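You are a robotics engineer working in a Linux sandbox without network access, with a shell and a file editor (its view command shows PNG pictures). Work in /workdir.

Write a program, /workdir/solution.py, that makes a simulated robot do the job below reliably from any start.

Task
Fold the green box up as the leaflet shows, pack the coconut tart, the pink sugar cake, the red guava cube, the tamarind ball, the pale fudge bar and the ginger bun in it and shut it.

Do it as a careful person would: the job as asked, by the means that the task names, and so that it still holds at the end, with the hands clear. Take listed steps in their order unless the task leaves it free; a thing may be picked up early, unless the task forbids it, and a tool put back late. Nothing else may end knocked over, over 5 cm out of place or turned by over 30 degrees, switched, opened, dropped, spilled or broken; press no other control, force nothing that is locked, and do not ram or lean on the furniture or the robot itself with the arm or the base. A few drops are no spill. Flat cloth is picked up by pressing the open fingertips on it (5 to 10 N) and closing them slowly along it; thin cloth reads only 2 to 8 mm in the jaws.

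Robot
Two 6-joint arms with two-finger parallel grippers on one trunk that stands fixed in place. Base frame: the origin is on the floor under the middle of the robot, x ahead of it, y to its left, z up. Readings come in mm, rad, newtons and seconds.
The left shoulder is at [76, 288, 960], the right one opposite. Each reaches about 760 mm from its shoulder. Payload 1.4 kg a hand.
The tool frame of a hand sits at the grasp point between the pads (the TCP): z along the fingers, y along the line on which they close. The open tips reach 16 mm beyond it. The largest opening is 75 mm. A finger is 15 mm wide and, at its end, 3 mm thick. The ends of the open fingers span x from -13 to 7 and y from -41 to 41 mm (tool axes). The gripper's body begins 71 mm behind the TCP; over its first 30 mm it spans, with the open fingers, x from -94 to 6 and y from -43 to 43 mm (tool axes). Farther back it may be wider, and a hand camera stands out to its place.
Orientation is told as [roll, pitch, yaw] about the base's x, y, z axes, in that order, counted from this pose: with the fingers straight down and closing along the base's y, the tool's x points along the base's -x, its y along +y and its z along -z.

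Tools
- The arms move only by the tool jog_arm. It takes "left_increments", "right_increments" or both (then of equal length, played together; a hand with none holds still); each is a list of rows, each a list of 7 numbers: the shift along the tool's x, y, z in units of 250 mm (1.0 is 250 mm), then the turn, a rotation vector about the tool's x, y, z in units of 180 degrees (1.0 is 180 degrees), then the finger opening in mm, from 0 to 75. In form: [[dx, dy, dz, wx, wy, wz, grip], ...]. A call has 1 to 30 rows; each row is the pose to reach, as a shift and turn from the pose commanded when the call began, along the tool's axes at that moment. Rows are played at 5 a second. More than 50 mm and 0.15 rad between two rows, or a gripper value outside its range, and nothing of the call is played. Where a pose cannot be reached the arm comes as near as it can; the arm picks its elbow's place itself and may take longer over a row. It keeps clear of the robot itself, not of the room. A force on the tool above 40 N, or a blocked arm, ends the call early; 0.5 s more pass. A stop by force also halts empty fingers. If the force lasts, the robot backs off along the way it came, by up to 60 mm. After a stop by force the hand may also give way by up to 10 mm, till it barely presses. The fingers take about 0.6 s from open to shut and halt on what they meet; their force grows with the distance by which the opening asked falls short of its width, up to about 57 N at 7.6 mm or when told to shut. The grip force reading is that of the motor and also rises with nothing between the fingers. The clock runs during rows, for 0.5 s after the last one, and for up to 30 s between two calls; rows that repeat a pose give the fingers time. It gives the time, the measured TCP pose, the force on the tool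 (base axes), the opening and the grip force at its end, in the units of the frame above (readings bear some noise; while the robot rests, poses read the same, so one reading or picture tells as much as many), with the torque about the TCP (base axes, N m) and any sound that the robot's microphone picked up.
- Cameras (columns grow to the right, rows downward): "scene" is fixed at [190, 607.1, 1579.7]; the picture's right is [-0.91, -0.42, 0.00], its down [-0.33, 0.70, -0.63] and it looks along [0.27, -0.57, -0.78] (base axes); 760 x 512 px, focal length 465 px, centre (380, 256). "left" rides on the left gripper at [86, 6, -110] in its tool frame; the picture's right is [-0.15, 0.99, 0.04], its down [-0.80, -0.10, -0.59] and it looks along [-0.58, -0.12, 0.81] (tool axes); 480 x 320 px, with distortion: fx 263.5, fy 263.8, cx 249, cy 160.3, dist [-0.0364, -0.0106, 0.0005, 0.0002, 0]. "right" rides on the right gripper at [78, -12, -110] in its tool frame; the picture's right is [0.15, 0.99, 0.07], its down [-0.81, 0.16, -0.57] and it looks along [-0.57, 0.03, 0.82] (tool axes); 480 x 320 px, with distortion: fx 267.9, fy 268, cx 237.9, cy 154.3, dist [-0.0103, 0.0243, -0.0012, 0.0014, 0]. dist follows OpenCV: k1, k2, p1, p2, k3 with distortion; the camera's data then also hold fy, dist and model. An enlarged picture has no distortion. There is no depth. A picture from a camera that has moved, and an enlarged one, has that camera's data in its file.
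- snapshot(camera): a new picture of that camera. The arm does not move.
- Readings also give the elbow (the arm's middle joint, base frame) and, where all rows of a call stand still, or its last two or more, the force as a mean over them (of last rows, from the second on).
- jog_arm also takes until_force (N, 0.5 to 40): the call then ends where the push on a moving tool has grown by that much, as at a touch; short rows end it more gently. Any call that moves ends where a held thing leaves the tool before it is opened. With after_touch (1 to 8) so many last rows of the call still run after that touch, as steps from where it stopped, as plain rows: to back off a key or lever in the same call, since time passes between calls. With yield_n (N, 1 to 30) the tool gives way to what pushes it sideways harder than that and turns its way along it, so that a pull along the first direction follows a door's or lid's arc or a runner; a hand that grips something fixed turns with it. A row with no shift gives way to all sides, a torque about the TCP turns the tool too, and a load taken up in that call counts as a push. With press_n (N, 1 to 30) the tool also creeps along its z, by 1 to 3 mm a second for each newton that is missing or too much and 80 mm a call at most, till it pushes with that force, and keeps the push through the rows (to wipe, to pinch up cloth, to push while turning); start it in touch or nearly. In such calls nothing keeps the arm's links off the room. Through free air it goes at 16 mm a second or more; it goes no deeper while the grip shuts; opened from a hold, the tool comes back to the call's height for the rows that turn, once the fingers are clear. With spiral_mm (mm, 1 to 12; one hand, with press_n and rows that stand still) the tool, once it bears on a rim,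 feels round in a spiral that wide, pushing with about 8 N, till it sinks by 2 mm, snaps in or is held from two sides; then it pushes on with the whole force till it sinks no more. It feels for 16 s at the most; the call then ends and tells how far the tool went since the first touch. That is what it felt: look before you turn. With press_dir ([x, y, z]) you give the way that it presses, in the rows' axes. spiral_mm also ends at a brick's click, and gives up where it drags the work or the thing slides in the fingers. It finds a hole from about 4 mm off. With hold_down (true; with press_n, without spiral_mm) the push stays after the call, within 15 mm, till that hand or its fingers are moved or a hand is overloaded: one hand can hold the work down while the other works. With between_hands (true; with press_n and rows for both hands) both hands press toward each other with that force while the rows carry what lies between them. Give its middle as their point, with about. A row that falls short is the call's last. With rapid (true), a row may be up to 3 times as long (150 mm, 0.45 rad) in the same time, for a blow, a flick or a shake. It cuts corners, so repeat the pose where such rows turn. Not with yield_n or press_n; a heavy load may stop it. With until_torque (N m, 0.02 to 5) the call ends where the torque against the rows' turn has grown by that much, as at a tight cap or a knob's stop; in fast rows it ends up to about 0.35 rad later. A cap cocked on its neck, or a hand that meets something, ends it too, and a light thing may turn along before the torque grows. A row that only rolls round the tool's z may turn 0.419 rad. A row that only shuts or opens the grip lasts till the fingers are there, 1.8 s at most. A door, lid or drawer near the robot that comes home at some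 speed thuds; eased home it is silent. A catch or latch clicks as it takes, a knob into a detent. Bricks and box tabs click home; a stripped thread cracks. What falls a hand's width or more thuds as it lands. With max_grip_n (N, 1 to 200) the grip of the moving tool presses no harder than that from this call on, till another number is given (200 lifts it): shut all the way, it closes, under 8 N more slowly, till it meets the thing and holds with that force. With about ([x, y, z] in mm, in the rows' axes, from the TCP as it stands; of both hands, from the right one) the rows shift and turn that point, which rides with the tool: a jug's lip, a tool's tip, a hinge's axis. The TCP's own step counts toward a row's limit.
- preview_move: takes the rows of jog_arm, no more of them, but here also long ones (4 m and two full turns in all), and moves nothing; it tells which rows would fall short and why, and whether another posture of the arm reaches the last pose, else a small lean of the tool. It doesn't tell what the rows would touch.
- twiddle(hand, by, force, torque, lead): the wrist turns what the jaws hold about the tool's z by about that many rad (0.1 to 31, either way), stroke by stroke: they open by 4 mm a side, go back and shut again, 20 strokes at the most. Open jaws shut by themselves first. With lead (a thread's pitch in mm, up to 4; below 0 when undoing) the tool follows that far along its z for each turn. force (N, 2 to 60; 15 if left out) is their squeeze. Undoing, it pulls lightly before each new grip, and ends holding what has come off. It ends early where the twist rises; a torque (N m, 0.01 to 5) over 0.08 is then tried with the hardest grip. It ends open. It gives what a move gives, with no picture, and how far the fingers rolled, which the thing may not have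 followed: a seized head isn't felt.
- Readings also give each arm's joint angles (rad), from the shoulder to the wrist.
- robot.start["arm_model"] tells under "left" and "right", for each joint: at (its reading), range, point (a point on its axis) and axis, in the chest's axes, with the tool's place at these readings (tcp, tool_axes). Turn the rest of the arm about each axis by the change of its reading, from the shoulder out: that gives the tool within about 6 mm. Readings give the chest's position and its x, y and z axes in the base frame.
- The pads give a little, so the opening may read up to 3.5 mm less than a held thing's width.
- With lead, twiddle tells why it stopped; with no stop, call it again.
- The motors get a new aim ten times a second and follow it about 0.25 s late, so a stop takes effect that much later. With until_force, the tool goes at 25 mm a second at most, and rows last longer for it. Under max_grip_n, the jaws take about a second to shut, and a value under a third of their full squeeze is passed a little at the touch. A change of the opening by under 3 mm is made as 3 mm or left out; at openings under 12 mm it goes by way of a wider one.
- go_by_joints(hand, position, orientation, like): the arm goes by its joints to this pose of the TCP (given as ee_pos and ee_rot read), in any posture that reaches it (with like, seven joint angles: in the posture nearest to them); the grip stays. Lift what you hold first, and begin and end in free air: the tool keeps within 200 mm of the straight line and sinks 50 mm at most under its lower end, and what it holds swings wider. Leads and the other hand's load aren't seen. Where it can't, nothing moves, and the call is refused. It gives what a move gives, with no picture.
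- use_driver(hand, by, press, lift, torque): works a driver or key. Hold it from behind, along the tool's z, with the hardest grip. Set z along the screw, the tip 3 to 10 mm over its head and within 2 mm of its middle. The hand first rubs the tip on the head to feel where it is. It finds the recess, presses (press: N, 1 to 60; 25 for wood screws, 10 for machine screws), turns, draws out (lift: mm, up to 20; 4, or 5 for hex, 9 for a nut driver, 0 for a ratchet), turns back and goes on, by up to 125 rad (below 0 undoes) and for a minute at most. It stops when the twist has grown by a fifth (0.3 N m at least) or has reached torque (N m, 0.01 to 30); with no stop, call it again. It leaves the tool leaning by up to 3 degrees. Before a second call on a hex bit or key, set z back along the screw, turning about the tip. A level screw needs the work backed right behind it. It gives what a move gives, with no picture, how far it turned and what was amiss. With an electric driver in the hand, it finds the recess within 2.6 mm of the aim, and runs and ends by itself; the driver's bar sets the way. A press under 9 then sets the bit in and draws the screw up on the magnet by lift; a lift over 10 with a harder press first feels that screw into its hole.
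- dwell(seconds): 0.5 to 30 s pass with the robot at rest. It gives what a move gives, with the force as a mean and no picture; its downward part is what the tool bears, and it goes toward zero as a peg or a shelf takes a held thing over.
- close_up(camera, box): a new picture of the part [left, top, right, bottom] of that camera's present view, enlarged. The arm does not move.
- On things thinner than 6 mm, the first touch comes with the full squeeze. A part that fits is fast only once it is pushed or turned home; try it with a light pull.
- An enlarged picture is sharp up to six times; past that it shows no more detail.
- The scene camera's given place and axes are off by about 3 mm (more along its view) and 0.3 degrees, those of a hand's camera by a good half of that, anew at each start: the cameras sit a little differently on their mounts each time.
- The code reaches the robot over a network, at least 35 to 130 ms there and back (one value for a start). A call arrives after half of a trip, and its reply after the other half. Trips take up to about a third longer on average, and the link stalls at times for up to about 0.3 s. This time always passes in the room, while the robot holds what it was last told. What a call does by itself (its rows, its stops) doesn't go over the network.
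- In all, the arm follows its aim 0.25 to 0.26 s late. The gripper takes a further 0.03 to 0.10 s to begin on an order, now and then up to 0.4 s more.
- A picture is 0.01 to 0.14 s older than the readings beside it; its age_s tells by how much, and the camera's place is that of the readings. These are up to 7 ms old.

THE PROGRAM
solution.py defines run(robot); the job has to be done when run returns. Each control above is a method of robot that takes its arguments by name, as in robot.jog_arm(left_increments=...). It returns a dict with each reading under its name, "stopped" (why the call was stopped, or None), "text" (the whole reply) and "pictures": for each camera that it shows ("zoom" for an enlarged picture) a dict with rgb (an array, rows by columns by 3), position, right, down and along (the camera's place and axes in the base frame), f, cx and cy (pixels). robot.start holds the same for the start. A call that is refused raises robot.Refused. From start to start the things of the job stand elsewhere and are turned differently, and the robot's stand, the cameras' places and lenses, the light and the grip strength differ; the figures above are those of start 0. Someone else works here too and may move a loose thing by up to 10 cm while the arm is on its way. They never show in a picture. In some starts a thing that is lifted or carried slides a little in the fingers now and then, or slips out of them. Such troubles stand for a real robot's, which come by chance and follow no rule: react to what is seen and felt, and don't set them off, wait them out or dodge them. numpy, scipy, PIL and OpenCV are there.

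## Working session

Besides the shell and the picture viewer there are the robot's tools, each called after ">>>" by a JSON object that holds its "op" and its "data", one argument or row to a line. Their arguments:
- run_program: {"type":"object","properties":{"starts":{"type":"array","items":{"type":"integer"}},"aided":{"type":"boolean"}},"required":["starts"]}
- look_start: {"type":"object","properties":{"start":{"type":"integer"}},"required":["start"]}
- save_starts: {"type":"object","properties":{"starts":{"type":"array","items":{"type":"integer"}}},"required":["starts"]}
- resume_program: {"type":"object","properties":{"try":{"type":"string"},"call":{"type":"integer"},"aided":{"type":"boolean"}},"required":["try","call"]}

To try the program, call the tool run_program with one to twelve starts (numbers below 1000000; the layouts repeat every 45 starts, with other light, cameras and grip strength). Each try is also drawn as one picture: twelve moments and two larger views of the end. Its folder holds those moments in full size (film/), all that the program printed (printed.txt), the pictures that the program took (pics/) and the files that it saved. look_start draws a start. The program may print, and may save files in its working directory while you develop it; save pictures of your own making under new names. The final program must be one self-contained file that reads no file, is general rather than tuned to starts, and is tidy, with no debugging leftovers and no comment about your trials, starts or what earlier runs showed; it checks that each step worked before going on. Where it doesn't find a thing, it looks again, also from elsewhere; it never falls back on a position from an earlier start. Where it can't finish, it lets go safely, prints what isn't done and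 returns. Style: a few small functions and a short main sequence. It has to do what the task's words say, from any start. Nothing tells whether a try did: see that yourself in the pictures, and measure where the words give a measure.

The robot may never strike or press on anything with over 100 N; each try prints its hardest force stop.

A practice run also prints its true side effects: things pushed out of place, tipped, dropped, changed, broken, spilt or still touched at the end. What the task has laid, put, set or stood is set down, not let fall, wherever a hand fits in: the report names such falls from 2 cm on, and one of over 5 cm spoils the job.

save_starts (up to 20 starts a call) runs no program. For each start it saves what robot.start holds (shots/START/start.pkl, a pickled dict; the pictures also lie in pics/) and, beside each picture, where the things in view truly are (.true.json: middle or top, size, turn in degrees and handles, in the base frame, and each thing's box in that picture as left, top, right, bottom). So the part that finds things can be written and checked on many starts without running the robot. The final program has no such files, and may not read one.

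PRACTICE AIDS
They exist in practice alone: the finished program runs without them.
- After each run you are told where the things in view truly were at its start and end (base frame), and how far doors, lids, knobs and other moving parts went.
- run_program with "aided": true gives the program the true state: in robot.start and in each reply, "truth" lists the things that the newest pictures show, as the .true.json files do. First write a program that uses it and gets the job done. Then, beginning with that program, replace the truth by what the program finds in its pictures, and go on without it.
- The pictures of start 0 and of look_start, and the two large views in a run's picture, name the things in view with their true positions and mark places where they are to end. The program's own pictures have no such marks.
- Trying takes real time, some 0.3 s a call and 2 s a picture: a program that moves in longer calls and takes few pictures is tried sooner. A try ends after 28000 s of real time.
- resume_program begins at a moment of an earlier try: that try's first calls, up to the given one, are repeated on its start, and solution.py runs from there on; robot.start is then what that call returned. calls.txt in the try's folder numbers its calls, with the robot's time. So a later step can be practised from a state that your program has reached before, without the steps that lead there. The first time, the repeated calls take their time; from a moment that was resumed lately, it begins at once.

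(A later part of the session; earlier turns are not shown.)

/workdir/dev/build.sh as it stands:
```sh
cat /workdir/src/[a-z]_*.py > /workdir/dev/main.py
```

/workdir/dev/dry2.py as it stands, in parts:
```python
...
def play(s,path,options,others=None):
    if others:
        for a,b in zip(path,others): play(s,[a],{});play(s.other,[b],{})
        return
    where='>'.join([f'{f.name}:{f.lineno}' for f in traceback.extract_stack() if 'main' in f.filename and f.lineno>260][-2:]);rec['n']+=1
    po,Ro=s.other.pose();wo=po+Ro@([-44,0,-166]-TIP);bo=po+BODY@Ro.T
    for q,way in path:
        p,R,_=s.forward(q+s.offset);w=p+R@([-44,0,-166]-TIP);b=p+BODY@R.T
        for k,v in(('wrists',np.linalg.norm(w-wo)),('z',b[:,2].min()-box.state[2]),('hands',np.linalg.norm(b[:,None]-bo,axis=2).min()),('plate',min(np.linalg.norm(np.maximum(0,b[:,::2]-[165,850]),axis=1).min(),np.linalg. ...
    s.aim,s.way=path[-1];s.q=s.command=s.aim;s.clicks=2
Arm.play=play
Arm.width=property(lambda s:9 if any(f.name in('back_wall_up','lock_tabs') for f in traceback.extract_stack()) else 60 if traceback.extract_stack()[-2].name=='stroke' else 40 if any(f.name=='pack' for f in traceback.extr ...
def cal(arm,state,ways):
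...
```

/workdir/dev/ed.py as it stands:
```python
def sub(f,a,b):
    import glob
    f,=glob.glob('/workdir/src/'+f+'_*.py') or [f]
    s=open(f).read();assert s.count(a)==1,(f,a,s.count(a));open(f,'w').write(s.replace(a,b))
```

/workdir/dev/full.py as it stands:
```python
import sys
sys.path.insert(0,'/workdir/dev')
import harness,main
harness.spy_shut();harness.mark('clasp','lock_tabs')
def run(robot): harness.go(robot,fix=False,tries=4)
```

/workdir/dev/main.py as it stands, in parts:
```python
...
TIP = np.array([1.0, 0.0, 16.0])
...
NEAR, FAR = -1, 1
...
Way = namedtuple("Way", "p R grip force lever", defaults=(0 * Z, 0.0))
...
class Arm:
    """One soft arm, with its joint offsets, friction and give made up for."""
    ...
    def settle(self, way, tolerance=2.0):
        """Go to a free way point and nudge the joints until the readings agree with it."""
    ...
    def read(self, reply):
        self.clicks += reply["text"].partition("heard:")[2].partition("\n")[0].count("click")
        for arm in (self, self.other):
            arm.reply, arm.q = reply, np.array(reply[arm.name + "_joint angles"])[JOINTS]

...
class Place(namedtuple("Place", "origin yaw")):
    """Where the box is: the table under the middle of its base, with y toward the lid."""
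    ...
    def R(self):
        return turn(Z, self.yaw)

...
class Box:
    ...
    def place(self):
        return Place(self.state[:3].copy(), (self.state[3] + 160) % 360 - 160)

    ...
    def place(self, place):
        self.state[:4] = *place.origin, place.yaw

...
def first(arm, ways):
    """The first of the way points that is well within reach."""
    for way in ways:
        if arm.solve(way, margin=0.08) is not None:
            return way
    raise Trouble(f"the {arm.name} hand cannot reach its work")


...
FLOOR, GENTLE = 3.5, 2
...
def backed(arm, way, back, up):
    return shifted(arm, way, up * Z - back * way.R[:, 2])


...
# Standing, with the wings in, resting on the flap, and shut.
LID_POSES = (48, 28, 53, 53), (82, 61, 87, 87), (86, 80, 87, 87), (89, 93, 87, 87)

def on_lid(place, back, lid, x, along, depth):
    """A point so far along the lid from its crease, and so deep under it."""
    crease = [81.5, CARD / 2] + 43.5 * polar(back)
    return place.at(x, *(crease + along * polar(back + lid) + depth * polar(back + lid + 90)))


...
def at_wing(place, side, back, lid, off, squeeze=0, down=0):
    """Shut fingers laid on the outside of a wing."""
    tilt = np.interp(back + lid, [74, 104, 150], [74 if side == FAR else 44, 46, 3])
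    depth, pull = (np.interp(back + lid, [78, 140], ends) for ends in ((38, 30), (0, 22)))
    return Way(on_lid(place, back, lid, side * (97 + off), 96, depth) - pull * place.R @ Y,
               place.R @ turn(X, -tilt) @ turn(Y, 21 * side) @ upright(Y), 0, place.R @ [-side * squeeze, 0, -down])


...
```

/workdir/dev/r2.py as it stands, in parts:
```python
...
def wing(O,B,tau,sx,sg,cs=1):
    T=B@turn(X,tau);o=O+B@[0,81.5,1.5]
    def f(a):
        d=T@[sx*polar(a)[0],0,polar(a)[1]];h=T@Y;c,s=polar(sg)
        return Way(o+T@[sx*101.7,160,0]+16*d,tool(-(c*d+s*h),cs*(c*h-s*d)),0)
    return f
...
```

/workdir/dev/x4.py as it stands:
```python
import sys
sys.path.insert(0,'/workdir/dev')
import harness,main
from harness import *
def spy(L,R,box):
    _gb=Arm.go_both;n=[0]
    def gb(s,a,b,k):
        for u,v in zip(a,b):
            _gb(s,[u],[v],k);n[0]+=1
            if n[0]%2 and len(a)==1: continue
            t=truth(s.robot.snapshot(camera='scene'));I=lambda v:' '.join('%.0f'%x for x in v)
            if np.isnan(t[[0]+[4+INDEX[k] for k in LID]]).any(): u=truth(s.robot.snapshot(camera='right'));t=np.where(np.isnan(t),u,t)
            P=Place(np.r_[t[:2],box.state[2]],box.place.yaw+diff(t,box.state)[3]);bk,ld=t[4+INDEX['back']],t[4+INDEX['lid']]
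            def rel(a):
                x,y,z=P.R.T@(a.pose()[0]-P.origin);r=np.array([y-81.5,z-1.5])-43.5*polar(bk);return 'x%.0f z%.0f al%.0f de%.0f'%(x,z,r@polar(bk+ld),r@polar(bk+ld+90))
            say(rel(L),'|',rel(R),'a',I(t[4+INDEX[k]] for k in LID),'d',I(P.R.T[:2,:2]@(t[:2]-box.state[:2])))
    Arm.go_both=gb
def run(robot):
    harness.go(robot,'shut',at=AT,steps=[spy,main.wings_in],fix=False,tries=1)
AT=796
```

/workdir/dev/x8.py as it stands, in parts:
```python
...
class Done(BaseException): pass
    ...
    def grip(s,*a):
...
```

View /tmp/m.png

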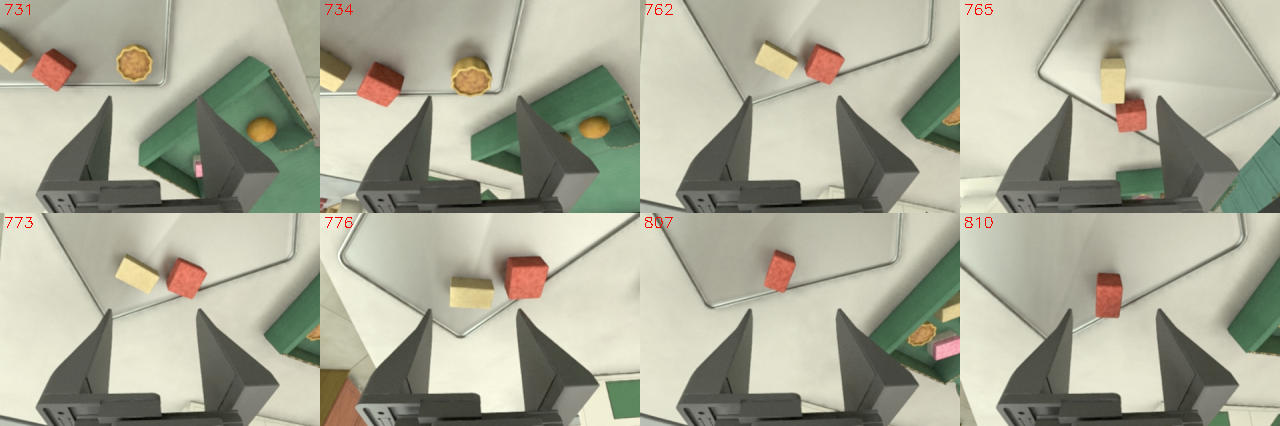

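```bash
cd /workdir/dev && python - <<'E'
from ed import sub
sub('f','''    right.grip(0, GENTLE, 1.4)
    right.settle(backed(right, right.way, 0, 3), 2.5)  # fingers that rub on the tray do not shut
    for _ in range(4):
        width = right.width
        right.grip(0, GENTLE, 0.2)
        if width - right.width < 0.5:
            break
    return tilt
''','''    close_lightly(right)
    right.settle(backed(right, right.way, 0, 5.5), 2.5)  # fingers that rub on the tray or its rim do not shut
    close_lightly(right)
    right.grip(0, GENTLE, 0)
    return tilt
''')
sub('f','''def pick(right''','''def close_lightly(arm):
    """Shut the fingers in small steps until they halt, since a grip at full speed overshoots its limit."""
    for opening in np.arange(arm.width - 3.3, 5, -3.3):
        arm.grip(opening, GENTLE, 0)
        if arm.width > opening + 2.5 and arm.squeeze > 0.5:
            return


def pick(right''')
sub('f','2 * crowded','4 * crowded')
sub('f','FLOOR, GENTLE = 3.5, 2','FLOOR, GENTLE = 3.5, 1.5')
E
sh build.sh; cd ..; awk '/STEP shut/,0' runs/151_start93/log.txt | cut -c1-150 | grep -v pinch | head -34
```

```text
920 STEP shut t 1836.8 real 2209
930 look [420. 203.  65.] err [ 1.3 -0.1 -0. ] sup 0.79 {'far wing': (53, 47)} 
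939 ~ l 114 92 139 r -116 94 139 f -3 0 0 a nan 26 63 71 97 d -1 2 0
942 ~ l 101 91 140 r -98 94 140 f -5 0 0 a nan 26 93 93 97 d -1 2 1
945 ~ l 103 61 136 r -93 56 146 f -6 -0 0 a nan 32 98 90 97 d -7 -6 -3
948 ~ l 103 31 124 r -84 16 136 f -6 -1 0 a nan 38 110 89 97 d -8 -9 -5
951 ~ l 100 11 110 r -82 -11 109 f -7 -1 -0 a nan 45 109 91 97 d -8 -10 -6
954 ~ l 99 -12 91 r -82 -31 81 f -8 -1 -0 a nan nan 62 93 99 d -9 -9 -8
957 ~ l 97 -18 79 r -84 -36 70 f -8 -1 -1 a nan nan 62 93 99 d -9 -9 -8
960 ~ l 97 -22 66 r -87 -36 63 f -8 -1 -1 a nan nan 62 92 99 d -9 -10 -6
963 ~ l 96 -22 62 r -89 -38 59 f -8 -1 -1 a nan nan 56 92 nan d -9 -11 -6
966 ~ l 97 -26 56 r -89 -41 52 f -8 -1 -1 a nan nan 48 92 nan d -7 -8 -5
971 look [423. 179.  58.] err [ 3.  -3.2 -0.9] sup 0.62 {'back': (41, 44), 'lid': (30, 27), 'near wing': (48, 49), 'far wing': (54, 54)} 
974 look [422. 185.  58.] err [ 1.7  2.4 -0.8] sup 0.64 {'lid': (30, 27), 'near wing': (49, 49)} 
985 look [420. 206.  65.] err [ 2.4  1.  -0.8] sup 0.75 {} 
991 ~ l 122 107 132 r -119 109 135 f -1 0 0 a nan 27 63 60 93 d -2 2 1
994 ~ l 107 105 133 r -104 108 137 f -4 0 0 a 42 26 88 85 93 d -1 1 1
997 ~ l 98 91 141 r -97 93 143 f -6 -0 0 a nan 26 103 94 93 d -5 -6 -2
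1000 ~ l 102 57 133 r -90 45 144 f -6 -1 0 a nan 35 105 91 93 d -6 -13 -5
1003 ~ l 99 30 122 r -85 7 120 f -6 -1 -0 a nan 40 110 92 93 d -8 -16 -6
1006 ~ l 99 7 100 r -82 -14 95 f -7 -1 -0 a nan 51 113 94 93 d -9 -18 -7
1009 ~ l 99 -7 86 r -84 -31 75 f -8 -1 -1 a nan nan 110 96 93 d -10 -16 -9
1012 ~ l 101 -13 72 r -85 -34 65 f -8 -1 -1 a nan nan 108 94 93 d -10 -14 -9
1015 ~ l 99 -14 62 r -89 -36 60 f -8 -1 -1 a nan nan 106 92 92 d -7 -15 -7
1018 ~ l 98 -14 57 r -90 -36 57 f -8 -1 -1 a nan nan 85 91 91 d -6 -16 -6
1021 ~ l 138 106 131 r -126 77 134 f 0 0 0 a nan 32 65 56 91 d -13 -13 -6
1025 look [429. 184.  59.] err [ 4.4 -4.1 -0.3] sup 0.66 {'back': (48, 46), 'lid': (30, 32), 'flap': (95, 91), 'near wing': (53, 65), 'far wing': (54,
1028 look [428. 190.  59.] err [2.8 1.7 0. ] sup 0.70 {'lid': (32, 32), 'flap': (95, 91), 'near wing': (64, 65)} 
1039 look [419. 205.  65.] err [ 0.9  0.5 -0.6] sup 0.76 {} 
1046 ~ l 115 87 136 r -112 91 138 f -3 0 0 a nan 32 79 70 91 d -1 1 1
1049 ~ l 99 82 137 r -99 91 139 f -5 0 0 a nan 32 97 97 91 d -1 3 2
1052 ~ l 99 52 134 r -98 56 140 f -6 -0 0 a nan 35 98 95 91 d 1 -3 -0
1055 ~ l 98 22 124 r -99 21 128 f -6 -0 0 a nan 40 97 94 91 d 1 -6 -1
1058 ~ l 97 -2 107 r -100 -4 106 f -7 -0 -0 a nan 46 95 95 91 d 2 -6 -1
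```

```bash
cd /workdir/dev && python - <<'E'
from ed import sub
sub('g','''    tilt = np.interp(back + lid, [74, 104, 150], [74 if side == FAR else 44, 46, 3])
    depth, pull = (np.interp(back + lid, [78, 140], ends) for ends in ((38, 30), (0, 22)))
    return Way(on_lid(place, back, lid, side * (97 + off), 96, depth) - pull * place.R @ Y,
''','''    keys = (74, 92, 28, 0) if side == FAR else (44, 86, 28, 0), (46, 90, 28, 5), (8, 96, 28, 22)
    tilt, along, depth, pull = (np.interp(back + lid, [74, 104, 145], values) for values in zip(*keys))
    return Way(on_lid(place, back, lid, side * (97 + off), along, depth) - pull * place.R @ Y,
''')
sub('g','''"""Shut fingers laid on the outside of a wing."""''','''"""Shut fingers laid on the outside of a wing. They pull forward, so that the back wall comes up first."""''')
E
sh build.sh; python dry2.py 3 | tail -3; sed -i 's/^AT=.*/AT=930/' x4.py; cp x4.py ../solution.py; grep -A12 'cannot reach' ../runs/151_start98/log.txt | cut -c1-140 | head -5;  grep -B14 'does not give' ../runs/151_start99/log.txt | cut -c1-100
```

```text
pack 231 {'plate': (25, 'transfer:1387>put:1378')}
lid_over 9 {}
shut 193 {'plate': (20, 'shut:1542>wings_in:1503')}
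898 !! shut: the left hand cannot reach [496. 276. 814.]
910 look [420. 132.  71.] err [ 5.2 -2.  -0.1] sup 0.63 {'back': (40, 46), 'lid': (38, 33), 'near wing': (55, 57), 'far wing': (52, 53)} 
913 look [415. 135.  71.] err [ 0.4  1.4 -0.1] sup 0.78 {'lid': (31, 33), 'near wing': (56, 57)} 
918   pinch w 2.0 e [ 2. -0.  1.] f [0. 0. 0.]
924 look [419. 206.  66.] err [-0.8 -1.2  0.1] sup 0.74 {} 
837 ~ l 3 -31 57 f 0 3 -5 a 86 83 87 87 103 d -5 21 0
840 ~ l 4 -30 57 f 0 2 -7 a 86 83 87 87 103 d -5 21 0
843 ~ l 4 -30 57 f 1 2 -7 a 86 83 87 87 103 d -5 21 0
846 ~ l 3 -30 57 f 1 1 -7 a 86 83 87 87 103 d -4 21 0
849 ~ l 3 -31 58 f 1 1 -7 a 86 83 87 87 103 d -4 21 0
852 ~ l 3 -31 58 f 1 0 -7 a 86 83 87 87 103 d -4 21 0
855 ~ l 3 -31 58 f 1 -0 -7 a 86 83 87 87 103 d -4 21 0
858 ~ l 3 -31 58 f 1 -1 -7 a 86 83 87 87 103 d -4 21 0
861 ~ l 3 -31 58 f 2 -2 -7 a 86 83 87 87 103 d -4 21 0
864 ~ l 4 -32 58 f 2 -2 -7 a 86 83 87 87 103 d -4 21 0
867 ~ l 4 -32 58 f 2 -3 -7 a 86 83 87 87 103 d -4 21 0
870 ~ l 4 -32 58 f 2 -3 -7 a 86 83 87 87 103 d -4 21 0
873 ~ l 3 -32 58 f 2 -3 -7 a 86 83 87 87 103 d -4 21 0
874   follow w 71.5 e [-5.  2.  7.] f [ 4.  0. -7.]
874 !! shut: the card does not give way
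```

>>> {"op": "resume_program", "data": {
  "try": "151_start93",
  "call": 930,
  "aided": true
}}

```text
start 93: the program ran to its end; ended at 1906 s after 59 calls; force stops 0; side effects: none; picture: runs/155_start93/film.png
truly, at the start (base frame, mm): green box middle [376.0, 155.0, 751.0], turned 4.0 degrees; coconut tart middle [526.0, -44.0, 764.0], turned 29.0 degrees; green box inside top [376.0, 157.0, 752.0], turned 4.0 degrees; pink sugar cake middle [627.0, -163.0, 764.0], turned 77.0 degrees; red guava cube middle [493.0, -156.0, 766.0], turned 115.0 degrees; tamarind ball middle [541.0, -110.0, 767.0], turned 178.0 degrees; pale fudge bar middle [462.0, -115.0, 764.0], turned 30.0 degrees; ginger bun middle [564.0, -185.0, 764.0], turned 91.0 degrees; green box left side middle [248.0, 146.0, 751.0], turned to 0.0 degrees (shut 90.0, open 0.0); green box left front ear middle [256.0, 41.0, 751.0], turned to 0.0 degrees (shut 90.0, open 0.0); green box front wall middle [383.0, 52.0, 751.0], turned to -0.0 degrees (shut 90.0, open 0.0); green box wall top middle [385.0, 27.0, 751.0], turned to -0.0 degrees (shut 90.0, open 0.0); green box left back ear middle [241.0, 248.0, 751.0], turned to 0.0 degrees (shut 90.0, open 0.0); green box inner wall middle [387.0, 3.0, 751.0], turned to 0.0 degrees (shut 90.0, open 0.0); baking tray middle [535.0, -133.0, 753.0], turned 42.0 degrees; green box back wall middle [368.0, 258.0, 751.0], turned to -0.0 degrees (shut 90.0, open 0.0)
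truly, at the end (base frame, mm): green box middle [432.0, 195.0, 751.0], turned 64.0 degrees; coconut tart middle [369.0, 158.0, 763.0], turned 116.0 degrees; green box inside top [430.0, 196.0, 752.0], turned 64.0 degrees; pink sugar cake middle [421.0, 133.0, 763.0], turned -147.0 degrees; red guava cube middle [483.0, 235.0, 765.0], turned -152.0 degrees; tamarind ball middle [399.0, 209.0, 766.0], turned -79.0 degrees; pale fudge bar middle [425.0, 255.0, 763.0], turned 118.0 degrees; ginger bun middle [452.0, 180.0, 763.0], turned -165.0 degrees; green box left lid wing middle [377.0, 107.0, 827.0], turned to 85.8 degrees (shut 90.0, open 0.0); green box right lid wing middle [467.0, 293.0, 827.0], turned to 85.8 degrees (shut 90.0, open 0.0); green box left back ear middle [325.0, 155.0, 773.0], turned to 89.1 degrees (shut 90.0, open 0.0); green box right back ear middle [397.0, 304.0, 773.0], turned to 89.1 degrees (shut 90.0, open 0.0); green box left side middle [385.0, 99.0, 773.0], turned to 88.6 degrees (shut 90.0, open 0.0); green box right side middle [478.0, 292.0, 773.0], turned to 88.6 degrees (shut 90.0, open 0.0); green box lid middle [411.0, 205.0, 839.0], turned to 58.7 degrees (shut 90.0, open 0.0); green box back wall middle [357.0, 232.0, 773.0], turned to 85.4 degrees (shut 90.0, open 0.0)
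truly, parts that move: green box left side turns from 90 (shut) to 0 (open) degrees: 0 at the start, 0 to 133.8 on the way, 88.6 at the end; green box left front ear turns from 90 (shut) to 0 (open) degrees: 0 at the start, -0.8 to 149.2 on the way, 89.5 at the end; green box front wall turns from 90 (shut) to 0 (open) degrees: -0 at the start, -3.4 to 91.2 on the way, 89.4 at the end; green box wall top turns from 90 (shut) to 0 (open) degrees: -0 at the start, -0.1 to 98.6 on the way, 80.5 at the end; green box left back ear turns from 90 (shut) to 0 (open) degrees: 0 at the start, -1.3 to 148.7 on the way, 89.1 at the end; green box inner wall turns from 90 (shut) to 0 (open) degrees: 0 at the start, 0 to 106.2 on the way, 98.4 at the end; green box back wall turns from 90 (shut) to 0 (open) degrees: -0 at the start, -0.8 to 85.4 on the way, 85.4 at the end; green box left lid wing turns from 90 (shut) to 0 (open) degrees: 0 at the start, 0 to 98.7 on the way, 85.8 at the end
```

```bash
cd /workdir; cut -c1-170 runs/155_start93/log.txt
```

```text
0 /workdir/runs/151_start93/at930.pkl 0.7999999999998479
930 resumed 0.01200000000000001
930 STEP spy t 1857.8 real 0
930 STEP wings_in t 1857.8 real 0
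939 x115 z132 al92 de39 | x-120 z125 al84 de38 a 46 26 62 nan d -0 1
943 x101 z133 al92 de41 | x-100 z126 al84 de43 a 46 26 96 nan d -3 1
947 x103 z131 al91 de41 | x-96 z130 al89 de46 a 55 30 99 nan d -9 -7
951 x100 z121 alnan denan | x-98 z120 alnan denan a nan 39 94 94 d -3 -11
955 x100 z107 alnan denan | x-100 z103 alnan denan a nan 43 92 94 d -2 -13
959 x101 z88 alnan denan | x-100 z86 alnan denan a nan 45 91 94 d -3 -14
963 x101 z78 alnan denan | x-100 z77 alnan denan a nan 48 89 94 d -4 -16
967 x101 z68 alnan denan | x-100 z69 alnan denan a nan 54 88 94 d -4 -17
971 x100 z61 alnan denan | x-101 z63 alnan denan a nan 60 88 94 d -4 -17
975 x100 z55 alnan denan | x-100 z56 alnan denan a nan 65 88 93 d -3 -16
978 x115 z61 alnan denan | x-106 z61 alnan denan a nan 59 86 86 d -2 -15
981 x137 z69 alnan denan | x-128 z68 alnan denan a nan 59 86 86 d -2 -15
984 x135 z93 alnan denan | x-128 z99 alnan denan a nan 59 86 86 d -2 -15
987 x135 z116 alnan denan | x-130 z116 alnan denan a nan 59 86 86 d -2 -15
989 x138 z128 al32 de-79 | x-130 z124 al34 de-73 a 85 59 86 86 d -2 -15
989 END real 89
```

```bash
cd /workdir/dev && python - <<'E'
from ed import sub
sub('g','(74, 92, 28, 0)','(66, 90, 28, 0)')
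sub('g','(82, 61, 87, 87)','(84, 60, 87, 87)')
sub('z','tries=4','tries=6')
s=open('full.py').read().replace('tries=4','tries=6');open('full.py','w').write(s)
for f in 'dry2.py','dry3.py':
    s=open(f).read()
    if 'Arm.squeeze' not in s: open(f,'w').write(s.replace("Arm.play=play\n","Arm.play=play;Arm.squeeze=2\n"))
E
sh build.sh; python dry2.py 3 | tail -3; nproc; for i in 0 1 2 3 4 5 6 7 8 9 10 11 12 13 14 15 16 17 18 19; do echo $i $((i+100)); echo $i $((i+200)); done | OMP_NUM_THREADS=1 timeout 560 xargs -P 4 -L 1 python dry3.py
```

```text
pack 123 {'plate': (25, 'transfer:1387>put:1378')}
lid_over 9 {}
shut 193 {'plate': (20, 'shut:1542>wings_in:1503')}
2
```

```bash
cd /workdir/dev && sed -n 1503p main.py; python - <<'E'
import pickle
from main import *
BODY=np.array([(x,y,z) for x in(-94,6) for y in(-43,43) for z in(-71,-101)]+[(x,y,z) for x in(66,106) for y in(-20,20) for z in(-100,-130)]+[(-90,y,-47) for y in(-26,26)])-TIP
P=Place(np.array([420,205,745.]),66)
for side in FAR,NEAR:
  for b,l,off in (48,26,74),(44,22,74),(48,26,42),(48,26,0):
    w=at_wing(P,side,b,l,off);B=w.p+BODY@w.R.T;print(side,b,l,off,w.p.round(),B[B[:,0].argmin()].round(),(w.p+w.R@([-44,0,-166]-TIP)).round())
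E
```

```text
        left.go_both(*([shifted(arm, way, place.R @ trim)] for arm, way, trim in zip(hands, ways, trims)), 3)
1 48 26 74 [390. 405. 873.] [245. 507. 835.] [292. 521. 983.]
1 44 22 74 [376. 412. 870.] [231. 513. 833.] [278. 527. 981.]
1 48 26 42 [377. 376. 873.] [232. 478. 835.] [279. 491. 983.]
1 48 26 0 [360. 338. 873.] [215. 439. 835.] [262. 453. 983.]
-1 48 26 74 [252.  92. 869.] [ 73.  95. 889.] [ 148.   68. 1023.]
-1 44 22 74 [239.  98. 867.] [ 59. 101. 887.] [ 134.   74. 1020.]
-1 48 26 42 [265. 122. 869.] [ 86. 124. 889.] [ 161.   97. 1023.]
-1 48 26 0 [282. 160. 869.] [103. 162. 889.] [ 178.  135. 1023.]
```

```bash
cd /workdir/dev && python - <<'E'
from ed import sub
sub('g','(44, 86, 28, 0), (46, 90, 28, 5)','(40, 89, 28, 0), (44, 91, 28, 5)')
E
sh build.sh; python - <<'E'
import pickle
from main import *
BODY=np.array([(x,y,z) for x in(-94,6) for y in(-43,43) for z in(-71,-101)]+[(x,y,z) for x in(66,106) for y in(-20,20) for z in(-100,-130)]+[(-90,y,-47) for y in(-26,26)])-TIP
P=Place(np.array([412,205,731.]),66)
for b,l,off in (48,26,74),(44,22,74),(48,26,0),(55,30,0),(60,33,0):
    w=at_wing(P,NEAR,b,l,off);B=w.p+BODY@w.R.T;B=B[B[:,0]<175];print(b,l,off,w.p.round(),B[B[:,2].argmin()].round() if len(B) else None)
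E
for i in 3 12; do python dry2.py $i | tail -3; done; for i in 0 4 8 12 16 ; do echo $i $((i+300)); echo $i $((i+400)); done | OMP_NUM_THREADS=1 timeout 400 xargs -P 2 -L 1 python dry3.py; cp full.py ../solution.py
```

```text
48 26 74 [244.  93. 858.] [ 86.  97. 868.]
44 22 74 [230.  99. 855.] [ 72. 103. 865.]
48 26 0 [274. 160. 858.] [116. 165. 868.]
55 30 0 [295. 151. 860.] [138. 155. 866.]
60 33 0 [311. 144. 859.] [153. 148. 862.]
pack 123 {'plate': (25, 'transfer:1387>put:1378')}
lid_over 9 {}
shut 193 {'plate': (27, 'shut:1542>wings_in:1503')}
pack 123 {'z': (15, 'close_lightly:1320>grip:280'), 'plate': (0, 'transfer:1387>put:1378')}
lid_over 9 {}
shut 193 {'plate': (4, 'shut:1542>wings_in:1503')}
0 400 get_bearings the right hand cannot reach [347. 174. 838.] ['get_bearings:719', 'cal:40', 'swing:189'] [0. 0.] [  8. -22.] [431.  95. 734.  19.]
16 316 sides_up the left hand cannot reach its work ['sides_up:908', 'fold_up:820', 'inspect:814'] [ 38. -82.] [-5. 20.] [ 406.  200.  735. -166.]
```

```bash
cd /workdir/dev && python - <<'E'
from ed import sub
sub('g','(40, 89, 28, 0), (44, 91, 28, 5)','(40, 89, 28, 0), (35, 91, 28, 5)')
E
sh build.sh; sed -n 1378p main.py; sed 's/(round(v),where))/(round(v),where,p.round().tolist(),b[np.linalg.norm(np.maximum(0,b[:,::2]-[165,850]),axis=1).argmin()].round().tolist(),round(R[2,2],2)))/' dry2.py > /tmp/dry2b.py; python /tmp/dry2b.py 12 | tail -3
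```

```text
    right.go(backed(right, right.way, 28, 8), backed(right, right.way, 50, 50))
pack 123 {'z': (15, 'close_lightly:1320>grip:280', [698.0, -249.0, 732.0], [545.0, -157.0, 761.0], np.float64(-0.71)), 'plate': (0, 'transfer:1387>put:1378', [291.0, 129.0, 799.0], [163.0, 11.0, 846.0], np.float64(-0.78))}
lid_over 9 {}
shut 193 {'plate': (11, 'shut:1542>wings_in:1496', [252.0, 93.0, 851.0], [94.0, 97.0, 861.0], np.float64(-0.72))}
```

```bash
cd /workdir/dev && python - <<'E'
from ed import sub
sub('f','backed(right, right.way, 50, 50)','backed(right, right.way, 32, 66)')
E
sh build.sh; python /tmp/dry2b.py 12 | tail -3 | cut -c1-250; python dry3.py 5 1; python dry3.py 7 2; cp full.py ../solution.py; rm -rf /tmp/src_156; cp -r ../src /tmp/src_156
```

```text
pack 123 {'z': (15, 'close_lightly:1320>grip:280', [698.0, -249.0, 732.0], [545.0, -157.0, 761.0], np.float64(-0.71)), 'plate': (3, 'transfer:1387>put:1378', [296.0, 135.0, 800.0], [168.0, 17.0, 848.0], np.float64(-0.78))}
lid_over 9 {}
shut 193 {'plate': (11, 'shut:1542>wings_in:1496', [252.0, 93.0, 851.0], [94.0, 97.0, 861.0], np.float64(-0.72))}
```

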